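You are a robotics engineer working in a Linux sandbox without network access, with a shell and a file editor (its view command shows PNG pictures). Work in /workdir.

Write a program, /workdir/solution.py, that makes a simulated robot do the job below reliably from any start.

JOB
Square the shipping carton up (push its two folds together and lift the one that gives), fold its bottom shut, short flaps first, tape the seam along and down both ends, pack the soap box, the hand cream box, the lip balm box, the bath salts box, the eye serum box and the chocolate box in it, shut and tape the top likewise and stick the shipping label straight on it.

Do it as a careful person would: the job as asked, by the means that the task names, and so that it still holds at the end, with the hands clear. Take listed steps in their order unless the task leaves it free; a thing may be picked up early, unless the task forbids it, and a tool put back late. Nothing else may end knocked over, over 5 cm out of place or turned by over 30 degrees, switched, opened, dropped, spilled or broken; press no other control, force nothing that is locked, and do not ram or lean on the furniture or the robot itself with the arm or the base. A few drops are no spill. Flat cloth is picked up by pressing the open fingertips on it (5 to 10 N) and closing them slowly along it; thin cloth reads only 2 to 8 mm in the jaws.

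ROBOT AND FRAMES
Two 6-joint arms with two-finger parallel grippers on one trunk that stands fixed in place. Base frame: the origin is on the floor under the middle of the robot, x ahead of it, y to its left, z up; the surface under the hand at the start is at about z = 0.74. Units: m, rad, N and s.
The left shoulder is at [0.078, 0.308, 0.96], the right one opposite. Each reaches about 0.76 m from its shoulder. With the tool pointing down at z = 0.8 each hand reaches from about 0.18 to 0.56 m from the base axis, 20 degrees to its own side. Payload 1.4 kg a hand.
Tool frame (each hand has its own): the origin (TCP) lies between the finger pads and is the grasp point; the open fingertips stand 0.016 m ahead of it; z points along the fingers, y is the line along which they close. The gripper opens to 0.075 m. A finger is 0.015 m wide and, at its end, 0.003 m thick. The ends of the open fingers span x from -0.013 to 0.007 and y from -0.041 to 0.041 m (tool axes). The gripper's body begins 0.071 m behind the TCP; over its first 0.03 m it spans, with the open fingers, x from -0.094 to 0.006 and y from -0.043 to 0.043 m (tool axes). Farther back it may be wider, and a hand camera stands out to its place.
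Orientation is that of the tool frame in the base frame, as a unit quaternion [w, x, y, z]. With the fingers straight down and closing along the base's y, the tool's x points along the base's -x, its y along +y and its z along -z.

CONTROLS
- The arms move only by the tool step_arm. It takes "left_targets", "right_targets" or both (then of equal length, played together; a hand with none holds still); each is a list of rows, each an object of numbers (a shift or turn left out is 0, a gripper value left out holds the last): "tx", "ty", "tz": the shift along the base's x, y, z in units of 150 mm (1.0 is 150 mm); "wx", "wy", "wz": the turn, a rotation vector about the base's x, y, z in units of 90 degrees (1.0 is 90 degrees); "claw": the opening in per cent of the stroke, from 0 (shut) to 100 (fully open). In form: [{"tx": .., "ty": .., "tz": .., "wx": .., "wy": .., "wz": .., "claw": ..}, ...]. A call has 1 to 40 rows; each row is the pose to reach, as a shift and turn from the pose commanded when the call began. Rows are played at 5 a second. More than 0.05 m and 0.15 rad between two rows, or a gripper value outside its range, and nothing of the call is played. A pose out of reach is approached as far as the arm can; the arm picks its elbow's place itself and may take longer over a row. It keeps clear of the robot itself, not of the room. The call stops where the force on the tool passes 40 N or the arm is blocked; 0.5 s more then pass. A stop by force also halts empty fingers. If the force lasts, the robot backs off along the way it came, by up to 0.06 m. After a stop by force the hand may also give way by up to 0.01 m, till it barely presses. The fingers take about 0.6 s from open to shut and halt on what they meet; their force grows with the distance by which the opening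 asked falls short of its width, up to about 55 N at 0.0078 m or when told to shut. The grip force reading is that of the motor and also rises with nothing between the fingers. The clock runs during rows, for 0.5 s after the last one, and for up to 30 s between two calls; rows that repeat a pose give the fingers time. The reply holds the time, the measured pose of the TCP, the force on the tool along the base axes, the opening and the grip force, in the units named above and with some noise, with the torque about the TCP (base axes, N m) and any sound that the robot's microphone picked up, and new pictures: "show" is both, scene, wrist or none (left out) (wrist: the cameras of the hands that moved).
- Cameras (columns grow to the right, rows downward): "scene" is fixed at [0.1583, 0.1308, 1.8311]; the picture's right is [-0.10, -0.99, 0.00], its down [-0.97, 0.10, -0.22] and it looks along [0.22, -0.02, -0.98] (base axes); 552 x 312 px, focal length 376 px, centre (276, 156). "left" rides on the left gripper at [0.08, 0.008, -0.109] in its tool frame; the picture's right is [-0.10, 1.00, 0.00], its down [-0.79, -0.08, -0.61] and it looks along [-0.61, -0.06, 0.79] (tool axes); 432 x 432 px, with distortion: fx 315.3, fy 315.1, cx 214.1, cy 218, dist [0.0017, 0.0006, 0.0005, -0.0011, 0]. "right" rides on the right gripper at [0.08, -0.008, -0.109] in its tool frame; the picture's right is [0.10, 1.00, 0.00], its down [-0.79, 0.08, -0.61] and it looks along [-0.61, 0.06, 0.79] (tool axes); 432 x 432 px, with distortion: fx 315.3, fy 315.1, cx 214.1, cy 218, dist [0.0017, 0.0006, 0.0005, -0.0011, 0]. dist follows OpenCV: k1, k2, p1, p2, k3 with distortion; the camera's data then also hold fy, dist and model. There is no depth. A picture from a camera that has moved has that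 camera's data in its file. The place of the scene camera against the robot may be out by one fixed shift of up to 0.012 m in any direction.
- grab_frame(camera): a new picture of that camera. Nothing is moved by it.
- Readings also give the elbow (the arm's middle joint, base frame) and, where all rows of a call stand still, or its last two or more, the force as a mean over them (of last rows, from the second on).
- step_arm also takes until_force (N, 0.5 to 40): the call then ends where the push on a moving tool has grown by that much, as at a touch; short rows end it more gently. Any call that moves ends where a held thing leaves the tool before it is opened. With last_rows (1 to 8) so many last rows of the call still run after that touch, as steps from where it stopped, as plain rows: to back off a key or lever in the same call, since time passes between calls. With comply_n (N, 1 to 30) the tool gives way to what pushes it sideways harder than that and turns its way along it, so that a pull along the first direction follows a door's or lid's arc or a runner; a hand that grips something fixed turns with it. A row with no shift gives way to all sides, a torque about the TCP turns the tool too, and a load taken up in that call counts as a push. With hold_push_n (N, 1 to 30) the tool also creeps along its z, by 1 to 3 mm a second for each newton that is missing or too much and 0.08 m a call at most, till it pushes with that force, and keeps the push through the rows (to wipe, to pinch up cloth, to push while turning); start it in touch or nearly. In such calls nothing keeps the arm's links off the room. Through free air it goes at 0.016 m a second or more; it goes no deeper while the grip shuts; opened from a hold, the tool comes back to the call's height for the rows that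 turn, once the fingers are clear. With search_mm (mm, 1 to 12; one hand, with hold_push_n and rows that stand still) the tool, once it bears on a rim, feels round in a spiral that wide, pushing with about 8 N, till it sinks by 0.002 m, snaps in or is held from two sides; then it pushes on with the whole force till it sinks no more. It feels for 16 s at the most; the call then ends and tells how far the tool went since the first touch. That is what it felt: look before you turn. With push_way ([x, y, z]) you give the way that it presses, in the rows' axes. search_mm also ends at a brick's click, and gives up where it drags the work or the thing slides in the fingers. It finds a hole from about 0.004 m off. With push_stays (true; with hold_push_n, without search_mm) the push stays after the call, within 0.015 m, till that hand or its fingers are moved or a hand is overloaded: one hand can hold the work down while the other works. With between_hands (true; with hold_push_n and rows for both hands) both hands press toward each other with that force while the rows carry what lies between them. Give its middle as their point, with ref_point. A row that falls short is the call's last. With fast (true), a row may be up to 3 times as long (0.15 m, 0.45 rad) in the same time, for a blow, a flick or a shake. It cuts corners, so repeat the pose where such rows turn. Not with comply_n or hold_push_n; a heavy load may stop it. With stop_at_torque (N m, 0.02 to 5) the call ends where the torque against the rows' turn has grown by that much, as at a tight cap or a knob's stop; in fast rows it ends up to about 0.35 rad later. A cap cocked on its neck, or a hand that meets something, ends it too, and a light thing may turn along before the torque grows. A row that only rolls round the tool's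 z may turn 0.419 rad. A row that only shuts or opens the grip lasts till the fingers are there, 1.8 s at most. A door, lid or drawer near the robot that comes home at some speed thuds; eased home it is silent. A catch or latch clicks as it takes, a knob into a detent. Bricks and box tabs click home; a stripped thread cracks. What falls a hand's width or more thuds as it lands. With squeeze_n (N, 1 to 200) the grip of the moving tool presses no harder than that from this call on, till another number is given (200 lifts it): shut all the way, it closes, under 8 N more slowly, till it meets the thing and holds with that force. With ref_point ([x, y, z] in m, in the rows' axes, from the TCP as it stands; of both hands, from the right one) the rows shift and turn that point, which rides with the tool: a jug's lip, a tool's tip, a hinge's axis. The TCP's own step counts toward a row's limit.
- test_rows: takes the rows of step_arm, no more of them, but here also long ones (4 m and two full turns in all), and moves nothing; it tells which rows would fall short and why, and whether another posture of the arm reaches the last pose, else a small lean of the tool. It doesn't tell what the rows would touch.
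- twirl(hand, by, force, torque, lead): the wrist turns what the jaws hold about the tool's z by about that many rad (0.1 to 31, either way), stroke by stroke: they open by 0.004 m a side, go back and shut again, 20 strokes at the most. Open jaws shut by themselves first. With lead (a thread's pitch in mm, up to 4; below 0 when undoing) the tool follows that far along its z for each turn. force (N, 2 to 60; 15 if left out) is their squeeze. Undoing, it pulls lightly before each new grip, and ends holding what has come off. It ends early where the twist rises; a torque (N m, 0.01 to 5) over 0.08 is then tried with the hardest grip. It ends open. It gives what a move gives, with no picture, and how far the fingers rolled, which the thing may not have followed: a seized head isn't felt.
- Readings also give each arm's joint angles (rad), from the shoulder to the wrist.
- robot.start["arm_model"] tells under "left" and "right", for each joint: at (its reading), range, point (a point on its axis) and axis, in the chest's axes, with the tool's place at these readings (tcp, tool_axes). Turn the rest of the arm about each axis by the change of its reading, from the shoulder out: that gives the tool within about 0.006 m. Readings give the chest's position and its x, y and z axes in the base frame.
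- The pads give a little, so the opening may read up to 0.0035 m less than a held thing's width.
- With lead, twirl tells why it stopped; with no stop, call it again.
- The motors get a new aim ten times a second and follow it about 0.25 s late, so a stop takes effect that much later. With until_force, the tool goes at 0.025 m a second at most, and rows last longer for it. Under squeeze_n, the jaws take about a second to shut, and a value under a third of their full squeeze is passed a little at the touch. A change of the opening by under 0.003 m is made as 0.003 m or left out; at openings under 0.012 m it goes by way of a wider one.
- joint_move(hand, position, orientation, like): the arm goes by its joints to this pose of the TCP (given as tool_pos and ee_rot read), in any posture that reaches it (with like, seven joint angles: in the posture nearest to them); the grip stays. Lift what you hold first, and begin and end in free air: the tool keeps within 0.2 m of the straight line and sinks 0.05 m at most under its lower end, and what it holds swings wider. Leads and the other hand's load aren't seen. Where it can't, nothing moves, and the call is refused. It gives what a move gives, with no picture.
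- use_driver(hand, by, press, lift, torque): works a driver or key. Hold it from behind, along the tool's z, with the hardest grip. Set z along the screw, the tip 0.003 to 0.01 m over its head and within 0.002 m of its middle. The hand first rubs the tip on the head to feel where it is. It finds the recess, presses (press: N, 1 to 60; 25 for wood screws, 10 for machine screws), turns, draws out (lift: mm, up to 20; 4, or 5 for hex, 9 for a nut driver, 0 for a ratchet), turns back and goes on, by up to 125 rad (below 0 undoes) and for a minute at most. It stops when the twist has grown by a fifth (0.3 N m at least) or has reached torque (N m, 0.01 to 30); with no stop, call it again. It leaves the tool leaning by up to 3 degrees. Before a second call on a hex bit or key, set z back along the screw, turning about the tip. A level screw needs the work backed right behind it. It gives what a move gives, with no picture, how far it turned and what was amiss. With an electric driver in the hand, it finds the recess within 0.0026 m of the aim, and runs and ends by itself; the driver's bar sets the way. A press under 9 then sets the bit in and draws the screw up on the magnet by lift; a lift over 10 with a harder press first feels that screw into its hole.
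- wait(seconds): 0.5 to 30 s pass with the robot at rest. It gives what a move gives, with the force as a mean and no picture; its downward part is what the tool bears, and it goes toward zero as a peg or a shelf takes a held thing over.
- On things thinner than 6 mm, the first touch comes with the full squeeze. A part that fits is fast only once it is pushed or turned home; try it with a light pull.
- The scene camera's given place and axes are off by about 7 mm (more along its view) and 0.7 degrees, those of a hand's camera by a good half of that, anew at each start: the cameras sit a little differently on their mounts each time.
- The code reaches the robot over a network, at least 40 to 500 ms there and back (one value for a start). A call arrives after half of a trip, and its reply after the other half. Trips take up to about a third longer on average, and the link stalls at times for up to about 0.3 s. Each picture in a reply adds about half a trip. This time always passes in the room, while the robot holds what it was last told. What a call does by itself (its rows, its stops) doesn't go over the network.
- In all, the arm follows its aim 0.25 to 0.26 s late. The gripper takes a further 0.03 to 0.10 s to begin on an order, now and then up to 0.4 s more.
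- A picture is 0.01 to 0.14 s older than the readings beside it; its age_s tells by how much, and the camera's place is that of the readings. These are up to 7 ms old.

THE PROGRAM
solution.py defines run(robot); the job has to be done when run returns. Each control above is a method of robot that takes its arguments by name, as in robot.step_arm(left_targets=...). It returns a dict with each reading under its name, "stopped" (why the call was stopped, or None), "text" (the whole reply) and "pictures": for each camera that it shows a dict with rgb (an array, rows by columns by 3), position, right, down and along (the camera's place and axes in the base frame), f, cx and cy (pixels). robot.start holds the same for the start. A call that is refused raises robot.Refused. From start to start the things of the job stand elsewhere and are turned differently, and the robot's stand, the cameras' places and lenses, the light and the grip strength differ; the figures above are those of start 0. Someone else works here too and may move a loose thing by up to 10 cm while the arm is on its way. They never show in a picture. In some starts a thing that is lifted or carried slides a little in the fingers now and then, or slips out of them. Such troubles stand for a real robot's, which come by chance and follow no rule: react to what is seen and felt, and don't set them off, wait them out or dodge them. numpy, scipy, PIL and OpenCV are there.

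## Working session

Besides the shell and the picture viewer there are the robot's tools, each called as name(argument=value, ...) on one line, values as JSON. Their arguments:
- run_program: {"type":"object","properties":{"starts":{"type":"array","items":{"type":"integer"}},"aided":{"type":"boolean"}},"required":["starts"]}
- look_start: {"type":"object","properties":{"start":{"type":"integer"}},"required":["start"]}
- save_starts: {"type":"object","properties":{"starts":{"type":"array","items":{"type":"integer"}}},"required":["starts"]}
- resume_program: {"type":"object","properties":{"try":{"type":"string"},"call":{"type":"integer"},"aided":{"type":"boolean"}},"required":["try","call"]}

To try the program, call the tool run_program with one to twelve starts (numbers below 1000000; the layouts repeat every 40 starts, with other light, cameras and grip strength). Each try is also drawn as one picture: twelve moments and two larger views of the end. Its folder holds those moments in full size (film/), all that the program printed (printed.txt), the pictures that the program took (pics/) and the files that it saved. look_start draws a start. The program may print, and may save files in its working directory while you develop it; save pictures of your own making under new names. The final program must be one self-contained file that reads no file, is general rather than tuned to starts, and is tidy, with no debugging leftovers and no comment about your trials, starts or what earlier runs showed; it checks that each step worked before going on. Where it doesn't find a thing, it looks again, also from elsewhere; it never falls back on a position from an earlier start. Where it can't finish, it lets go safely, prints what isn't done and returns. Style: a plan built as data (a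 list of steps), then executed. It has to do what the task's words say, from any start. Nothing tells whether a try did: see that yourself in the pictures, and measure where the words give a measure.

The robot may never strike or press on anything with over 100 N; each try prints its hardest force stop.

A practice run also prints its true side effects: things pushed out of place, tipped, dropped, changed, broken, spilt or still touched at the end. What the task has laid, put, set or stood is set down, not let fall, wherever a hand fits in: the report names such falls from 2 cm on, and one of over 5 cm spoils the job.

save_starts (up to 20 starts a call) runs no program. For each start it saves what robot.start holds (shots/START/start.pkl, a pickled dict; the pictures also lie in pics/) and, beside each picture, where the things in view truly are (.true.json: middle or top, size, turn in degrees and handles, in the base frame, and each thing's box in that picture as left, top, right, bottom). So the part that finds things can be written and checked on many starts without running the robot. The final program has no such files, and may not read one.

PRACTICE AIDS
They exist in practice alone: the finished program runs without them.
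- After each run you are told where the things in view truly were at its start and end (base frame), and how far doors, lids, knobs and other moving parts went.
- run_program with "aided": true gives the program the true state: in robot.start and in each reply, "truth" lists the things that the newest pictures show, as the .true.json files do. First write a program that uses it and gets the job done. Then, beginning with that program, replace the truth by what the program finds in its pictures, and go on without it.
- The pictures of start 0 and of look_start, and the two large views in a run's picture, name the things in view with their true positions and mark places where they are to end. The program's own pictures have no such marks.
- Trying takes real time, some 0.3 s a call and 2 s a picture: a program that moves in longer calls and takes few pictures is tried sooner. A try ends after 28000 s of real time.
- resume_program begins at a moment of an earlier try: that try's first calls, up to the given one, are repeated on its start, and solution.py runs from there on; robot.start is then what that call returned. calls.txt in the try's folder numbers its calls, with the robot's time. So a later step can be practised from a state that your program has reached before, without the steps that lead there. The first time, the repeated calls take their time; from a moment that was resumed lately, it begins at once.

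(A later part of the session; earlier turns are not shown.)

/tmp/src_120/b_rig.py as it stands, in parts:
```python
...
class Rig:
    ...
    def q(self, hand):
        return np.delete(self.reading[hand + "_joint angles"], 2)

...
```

View /tmp/a.png

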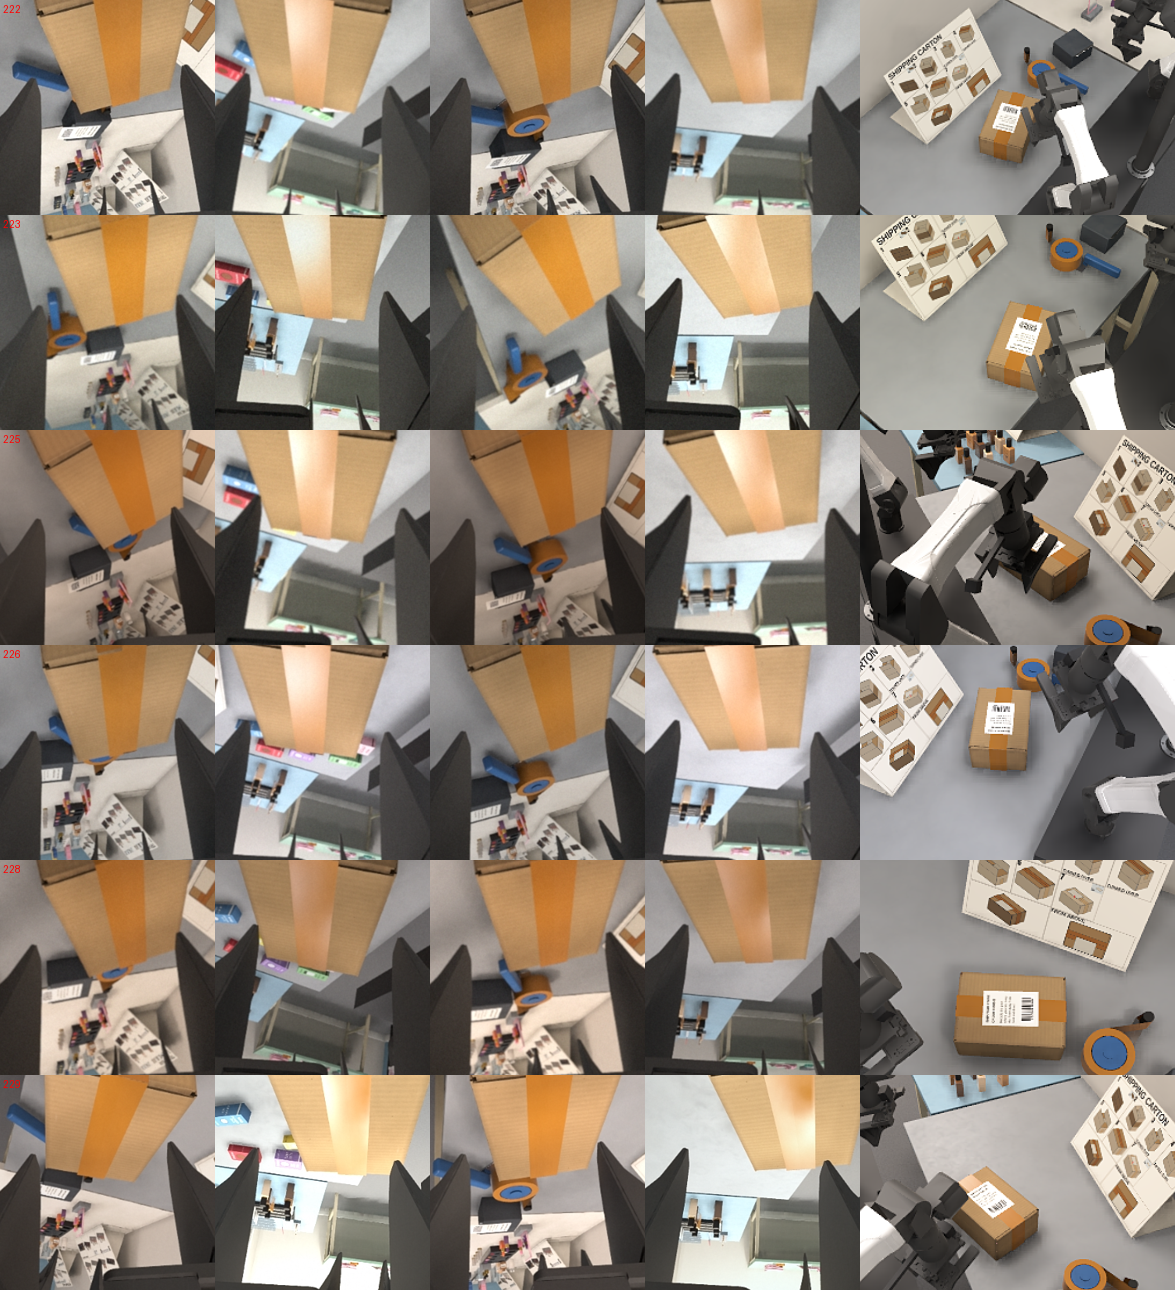

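View /tmp/b.png

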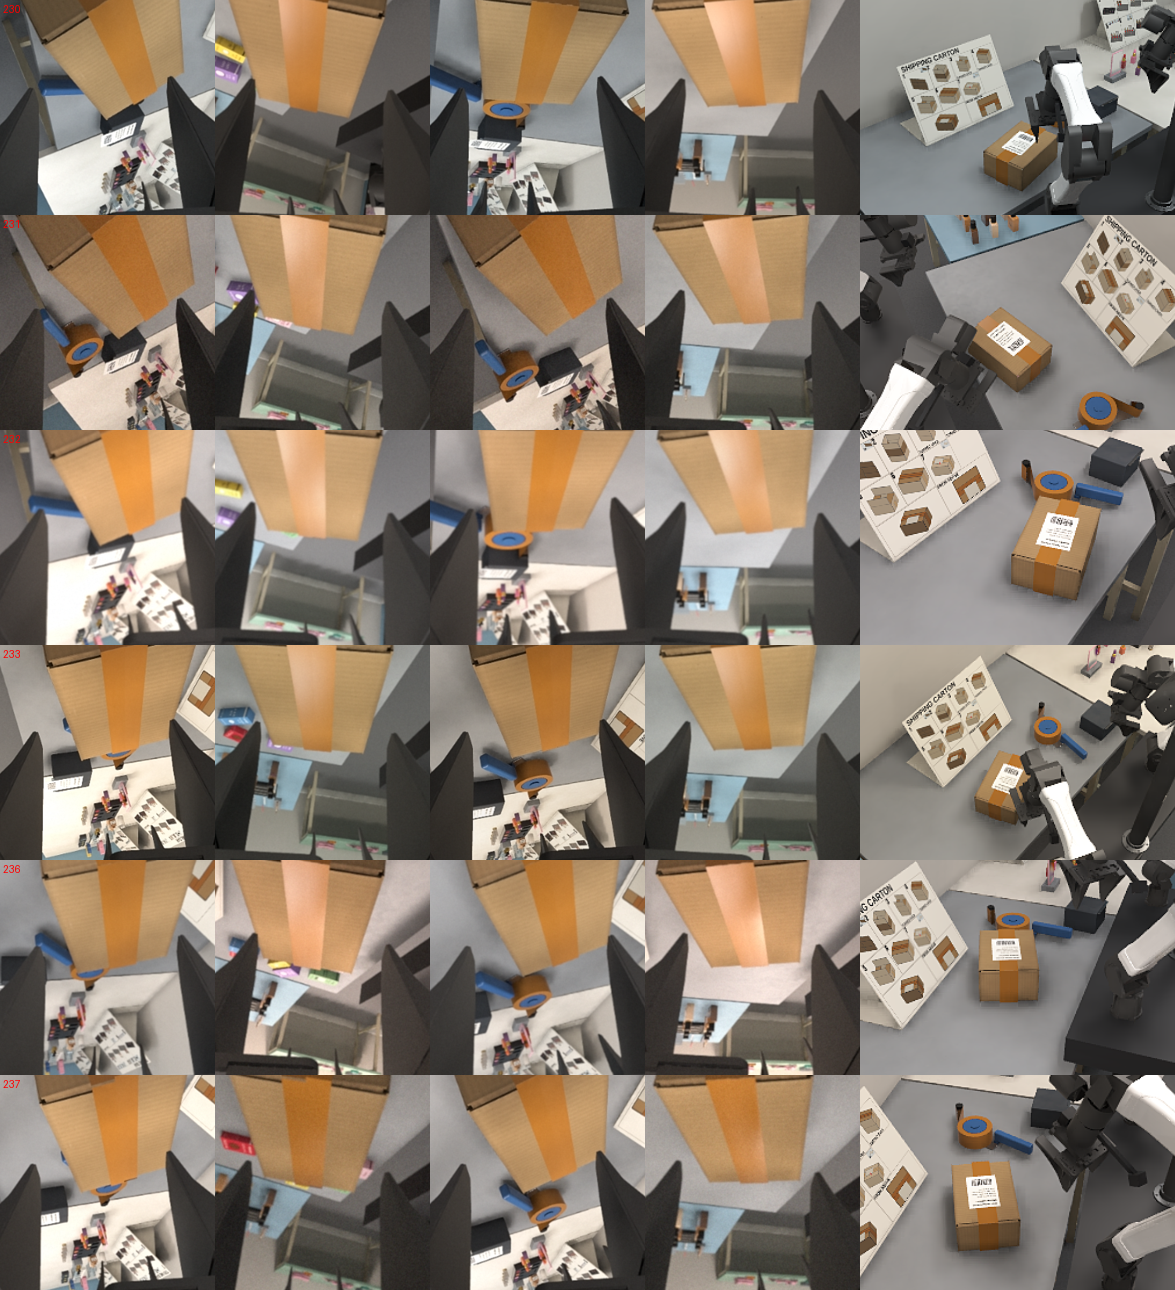

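View /tmp/c.png

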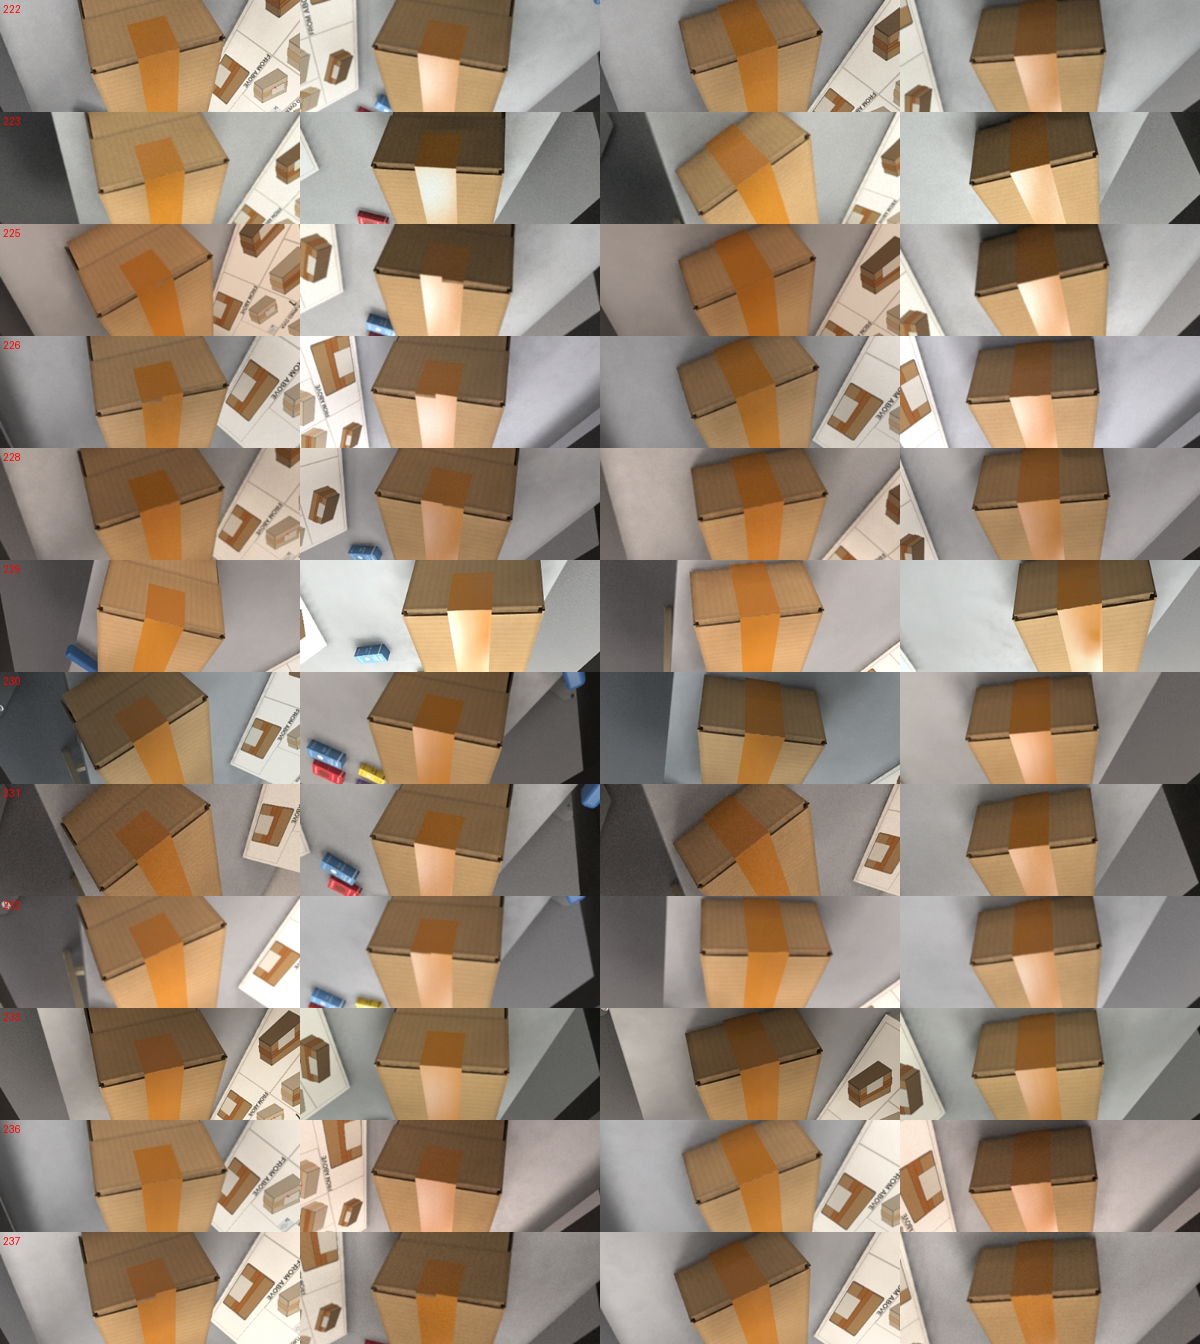

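```bash
cd /workdir; for s in 222 229 233 236; do echo "=== $s"; cat runs/120_start$s/printed.txt | head -60; done; sed -n 1,60p dev/sheet.py; ls runs/120_start222/pics | tr '\n' ' '
```

```text
=== 222
pack the eye serum box: that did not work
Done.
=== 229
pack the soap box: the soap box is not between the fingers
pack the soap box: that did not work
pack the soap box: the soap box is not between the fingers
pack the eye serum box: that did not work
Done.
=== 233
pack the eye serum box: the move was stopped: stopped in row 1 (left hand): the held thing left the tool; the commanded pose is now the measured one
Done.
=== 236
bring the flat carton within easy reach: the move was stopped: stopped in row 12 (left hand): the force on the tool passed its limit at 40 N (the readings are from after the stop); the commanded pose is now the measured one
square the carton up: the carton does not stand as it should
square the carton up: the carton does not give
pack the lip balm box: the lip balm box is not between the fingers
pack the eye serum box: that did not work
Done.
import sys, glob, json, re
import numpy as np
from PIL import Image, ImageDraw
def pairs(d):
    out=[]
    for f in sorted(glob.glob(d+'/pics/*_left.json'), key=lambda s:int(s.split('/')[-1].split('_')[0])):
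        n=int(f.split('/')[-1].split('_')[0]); g=glob.glob(d+'/pics/%03d_right.json'%(n+1))
        if not g: continue
        a,b=json.load(open(f)),json.load(open(g[0]))
        k='along' if 'along' in a else [k for k in a if 'along' in k or 'look' in k][0]
        pa,pb=np.array(a['position']),np.array(b['position'])
        if abs(np.linalg.norm(pa-pb)-0.58)<0.04 and abs(pa[2]-pb[2])<0.04 and a[k][1]<-0.4 and b[k][1]>0.4:
            out.append((n,f[:-5]+'.png',g[0][:-5]+'.png'))
    return out
runs=sys.argv[2:]
W=215
S=Image.new('RGB',(W*5+100,W*len(runs)))
for r,d in enumerate(runs):
    p=pairs(d); print(d,[x[0] for x in p])
    last=int(sorted(glob.glob(d+'/pics/*.png'),key=lambda s:int(s.split('/')[-1].split('_')[0]))[-1].split('/')[-1].split('_')[0])
    bottom=[x for x in p if x[0]<0.55*last][-1]; top=p[-1]
    for c,f in enumerate([bottom[1],bottom[2],top[1],top[2]]):
        S.paste(Image.open(f).convert('RGB').crop((86,86,346,346)).resize((W,W)),(c*W,r*W))
    e=sorted(glob.glob(d+'/film/11_*.png'))[0]
    S.paste(Image.open(e).convert('RGB').crop((170,60,485,275)),(4*W,r*W))
    ImageDraw.Draw(S).text((3,r*W+3),d[-3:],fill='red')
S.save(sys.argv[1])
000_left.json 000_left.png 000_right.json 000_right.png 000_scene.json 000_scene.png 002_left.json 002_left.png 003_right.json 003_right.png 006_left.json 006_left.png 007_right.json 007_right.png 010_left.json 010_left.png 011_right.json 011_right.png 015_left.json 015_left.png 016_right.json 016_right.png 020_left.json 020_left.png 021_right.json 021_right.png 024_left.json 024_left.png 025_right.json 025_right.png 028_left.json 028_left.png 029_right.json 029_right.png 031_left.json 031_left.png 032_right.json 032_right.png 035_left.json 035_left.png 037_right.json 037_right.png 039_left.json 039_left.png 058_left.json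 058_left.png 059_right.json 059_right.png 069_left.json 069_left.png 070_right.json 070_right.png 086_left.json 086_left.png 087_right.json 087_right.png 096_left.json 096_left.png 097_right.json 097_right.png 106_left.json 106_left.png 107_right.json 107_right.png 126_left.json 126_left.png 127_right.json 127_right.png 130_right.json 130_right.png 142_right.json 142_right.png 154_left.json 154_left.png 169_left.json 169_left.png 172_left.json 172_left.png 174_left.json 174_left.png 180_left.json 180_left.png 182_left.json 182_left.png 184_left.json 184_left.png 190_left.json 190_left.png 193_left.json 193_left.png 195_left.json 195_left.png 201_left.json 201_left.png 203_left.json 203_left.png 205_left.json 205_left.png 221_left.json 221_left.png 223_left.json 223_left.png 230_left.json 230_left.png 231_right.json 231_right.png 233_left.json 233_left.png 234_right.json 234_right.png 242_left.json 242_left.png 243_right.json 243_right.png 250_left.json 250_left.png 251_right.json 251_right.png 254_left.json 254_left.png 257_left.json 257_left.png 272_left.json 272_left.png 273_right.json 273_right.png 277_left.json 277_left.png 280_left.json 280_left.png 282_left.json 282_left.png 294_left.json 294_left.png 310_left.json 310_left.png 311_right.json 311_right.png 315_left.json 315_left.png 318_left.json 318_left.png 320_left.json 320_left.png 334_left.json 334_left.png 335_right.json 335_right.png 339_left.json 339_left.png 342_left.json 342_left.png 356_left.json 356_left.png 358_right.json 358_right.png 361_left.json 361_left.png 364_left.json 364_left.png 378_left.json 378_left.png 379_right.json 379_right.png 382_left.json 382_left.png 387_left.json 387_left.png 388_right.json 388_right.png 392_left.json 392_left.png 393_right.json 393_right.png 396_left.json 396_left.png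 412_left.json 412_left.png 413_right.json 413_right.png 416_left.json 416_left.png 419_left.json 419_left.png 433_left.json 433_left.png 448_left.json 448_left.png 449_right.json 449_right.png 453_left.json 453_left.png 460_left.json 460_left.png 461_right.json 461_right.png 478_left.json 478_left.png 479_right.json 479_right.png 482_right.json 482_right.png 492_left.json 492_left.png 505_left.json 505_left.png 507_left.json 507_left.png 510_left.json 510_left.png 515_left.json 515_left.png 517_left.json 517_left.png 519_left.json 519_left.png 525_left.json 525_left.png 527_left.json 527_left.png 529_left.json 529_left.png 534_left.json 534_left.png 536_left.json 536_left.png 538_left.json 538_left.png 552_left.json 552_left.png 554_left.json 554_left.png 561_left.json 561_left.png 562_right.json 562_right.png 564_right.json 564_right.png 576_right.json 576_right.png 578_left.json 578_left.png 579_right.json 579_right.png 581_right.json 581_right.png 590_left.json 590_left.png 608_left.json 608_left.png 609_right.json 609_right.png 
```

```bash
cd /workdir; grep -n -i -E "open\(|pickle|truth|imwrite|\.save\(|start [0-9]|layout|trial|debug" solution.py | head -20; python3 -m py_compile solution.py && echo compiles; wc -l solution.py; tail -90 solution.py
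```

```text
597:                trial = score(x + scale * way)
598:                if trial > best:
599:                    x, best = x + scale * way, trial
1094:def lies_open(job):
1100:    if lies_open(job):
1173:    (push_past_square if lies_open(job) else open_sleeve)(job)
compiles
2335 solution.py
        Step(f"tape the {face} from the other end", tape_end, back=1),
        Step(f"lay the gun down and inspect the {face} tape", park_gun, is_taped, back=4),
    ]


PLAN = [
    Step("calibrate the arms", calibrate),
    Step("find the things", take_stock),
    Step("clear the spot to work at", clear_spot),
    Step("bring the flat carton within easy reach", shift_flat),
    Step("square the carton up", square_up, is_square, back=1),
    Step("stand it bottom up", stand_up, ready_to_fold),
    *sealing("bottom"),
    Step("turn the carton over", turn_over, is_top_up),
    Step("spread the short top flaps", spread_short_flaps, short_flaps_spread),
    *(Step(f"pack the {box.name}", pack, is_packed, (box,)) for box in BOXES),
    *sealing("top"),
    Step("put the tape gun back", restore_gun, gun_is_back),
    Step("take the label", take_label, holds_label),
    Step("lay the label on the carton", lay_label),
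    Step("press the label down", press_label, is_labelled),
    Step("take the hands away", stand_clear),
]


def withdraw(job):
    """Draw the hands back and up out of whatever they were doing, and find the carton anew."""
    rig, stages, rests = job.rig, [{}, {}], {}
    rig.wait(1)
    for hand in HANDS:
        p, R = rig.pose(hand)
        if isinstance(job.held.get(hand), Grasp) and rig.opening(hand) < 0.012:
            del job.held[hand]
        start, height, grasp = aim(p, R, ref=ZERO), job.hinge + 0.11, job.held.get(hand)
        if grasp is None:
            start, rests[hand] = backed(start, 0.04, min(rig.opening(hand) + 0.012, STROKE)), rig.home(hand)
        elif hand == "right" and isinstance(grasp, Grasp):
            start, rests[hand] = grasp.aim(p, R @ grasp.axes.T, grasp.at), gun_ready(job)
            height = max(1.03, height + p[2] - (p + R @ grasp.axes.T @ (ROLLER - grasp.at))[2])
        stages[0][hand], stages[1][hand] = start, start.shifted(max(height - start.position[2], 0) * UP)
    rig.move(*stages, step=0.02, may_stop=True)
    rig.swing(**rests)
    if job.carton and job.free_hands:
        look_at_carton(job)
        rig.swing(**{hand: rig.home(hand) for hand in job.free_hands})


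def let_go(job):
    """Lay down what the hands hold, and take them away."""
    if isinstance(job.held.get("right"), Grasp):
        park_gun(job)
    if "left" in job.held:
        put_aside(job, min(BOXES, key=lambda box: abs(box.width - job.rig.opening("left"))))
    stand_clear(job)


def attempt(job, step):
    """Do a step and check it.  Returns whether it worked."""
    try:
        step.action(job, *step.arguments)
        if step.check is None or step.check(job, *step.arguments):
            return True
        print(f"{step.name}: that did not work")
    except (Trouble, ValueError, job.rig.robot.Refused) as trouble:
        print(f"{step.name}: {trouble}")
    return False


def execute(job, number=0):
    """Work through the plan.  Returns the steps that are not done."""
    failures = Counter()
    while number < len(PLAN) and failures[number] < TRIES:
        job.failures = failures[number]
        if attempt(job, PLAN[number]):
            number += 1
        else:
            failures[number] += 1
            attempt(job, Step("withdraw", withdraw))
            number -= PLAN[number].back * (failures[number] < TRIES)
    return PLAN[number:]


def run(robot):
    job = Job(robot)
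    left_over = execute(job)
    if left_over:
        attempt(job, Step("let go", let_go))
        print("Not done: " + "; ".join(step.name for step in left_over))
    else:
        print("Done.")
```

```bash
cd /workdir; cat > /tmp/packsheet.py <<'EOF'
import sys, glob
import numpy as np, cv2
from PIL import Image, ImageDraw
runs=sorted(glob.glob('runs/120_start2*'))
W=300
S=Image.new('RGB',(W*4,W*3))
for i,d in enumerate(runs):
    files=sorted(glob.glob(d+'/pics/*_left.png')+glob.glob(d+'/pics/*_right.png'),key=lambda s:int(s.split('/')[-1].split('_')[0]))
    last=int(files[-1].split('/')[-1].split('_')[0])
    best=None
    for f in files:
        n=int(f.split('/')[-1].split('_')[0])
        if not 0.62*last<n<0.85*last: continue
        h=cv2.cvtColor(cv2.imread(f),cv2.COLOR_BGR2HSV)
        hue,s,v=h[...,0].astype(int)*2,h[...,1],h[...,2]
        ok=(s>60)&(v>50)
        brown=((hue>20)&(hue<42)&(s>80)).astype(np.uint8)
        n_,lab,st,_=cv2.connectedComponentsWithStats(cv2.morphologyEx(brown,cv2.MORPH_CLOSE,np.ones((9,9),np.uint8)))
        if n_<2: continue
        k=1+np.argmax(st[1:,4]); hull=np.zeros_like(brown)
        cv2.fillConvexPoly(hull,cv2.convexHull(np.argwhere(lab==k)[:,::-1].astype(np.int32)),1)
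        ok&=hull>0
        c=[(ok&(hue>=a)&(hue<b)).sum() for a,b in((45,65),(75,150),(190,225),(260,305),(315,342),(345,361))]
        sc=np.sum(np.log1p(c))
        if best is None or sc>best[0]: best=(sc,f,n,st[k])
    sc,f,n,st=best
    x,y,w,hh=st[:4]; r=max(w,hh)//2+5; cx,cy=x+w//2,y+hh//2
    S.paste(Image.open(f).convert('RGB').crop((cx-r,cy-r,cx+r,cy+r)).resize((W,W),Image.LANCZOS),((i%4)*W,(i//4)*W))
    ImageDraw.Draw(S).text(((i%4)*W+3,(i//4)*W+3),f"{d[-3:]} {n}",fill='red')
S.save('/tmp/p.png')
EOF
python3 /tmp/packsheet.py
```

```text
(no output)
```

View /tmp/p.png

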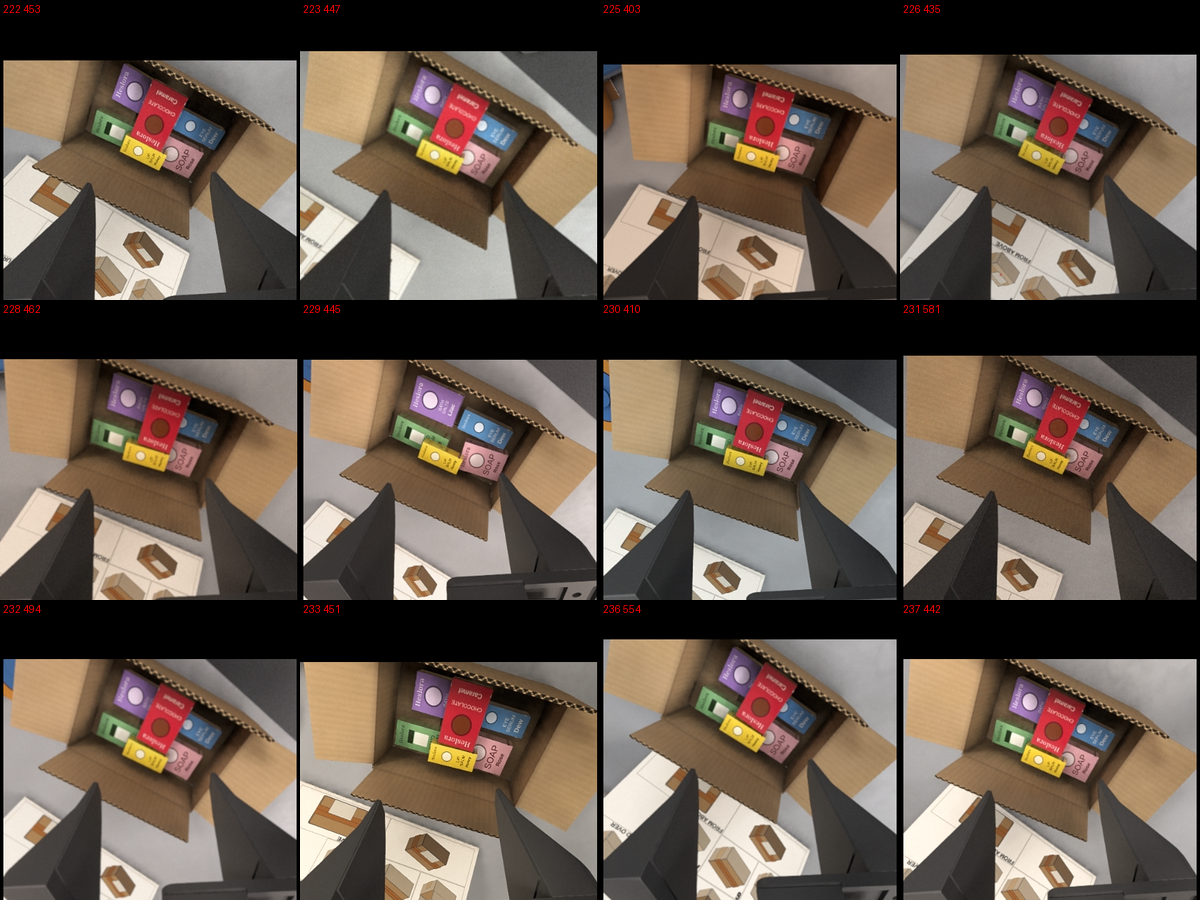

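```bash
cd /workdir; python3 - <<'EOF'
import glob
from PIL import Image, ImageDraw
fs=sorted(glob.glob('runs/120_start229/pics/*_left.png'),key=lambda s:int(s.split('/')[-1].split('_')[0]))
fs=[f for f in fs if 444<int(f.split('/')[-1].split('_')[0])<530][:12]
W=300
S=Image.new('RGB',(W*4,W*3))
for i,f in enumerate(fs):
    S.paste(Image.open(f).convert('RGB').resize((W,W)),((i%4)*W,(i//4)*W))
    ImageDraw.Draw(S).text(((i%4)*W+3,(i//4)*W+3),f.split('/')[-1],fill='red')
S.save('/tmp/q.png')
EOF
```

```text
(no output)
```

View /tmp/q.png

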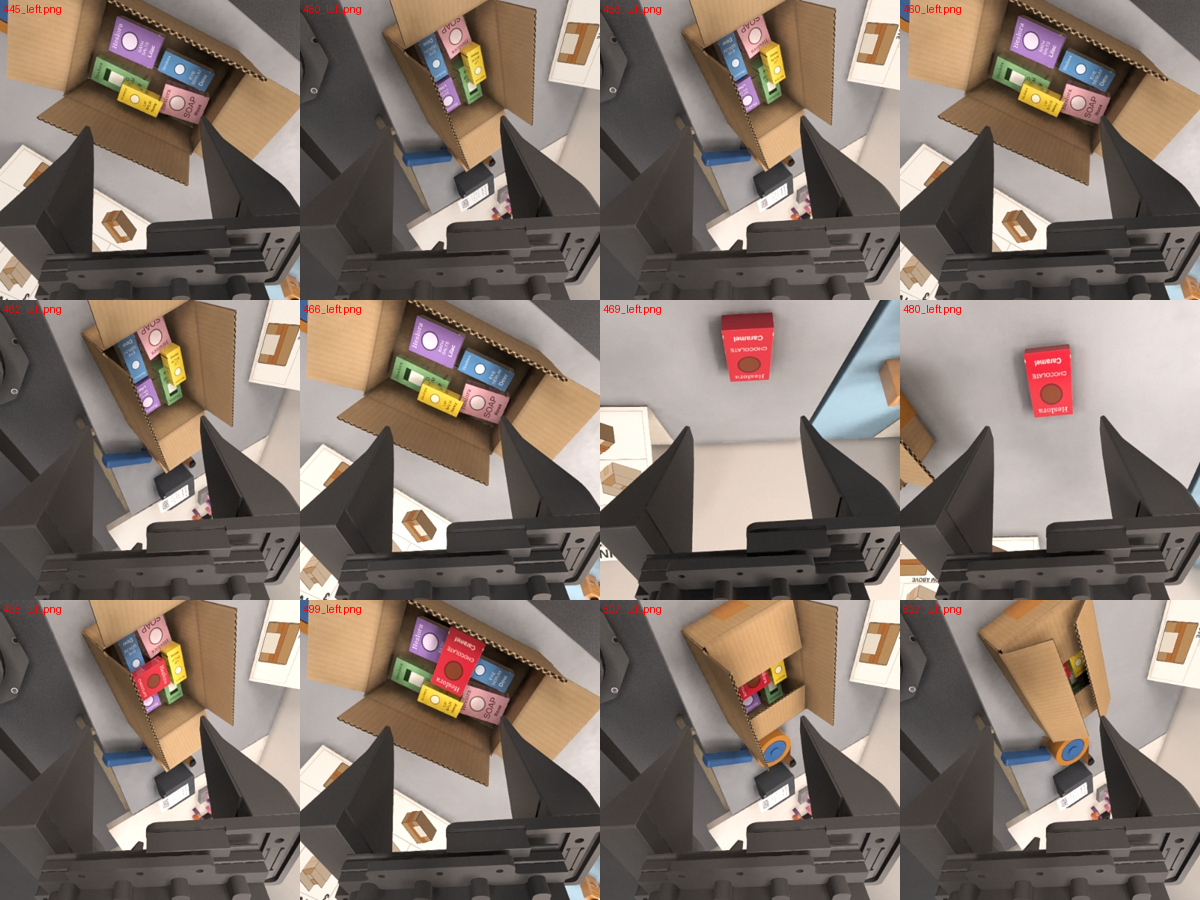

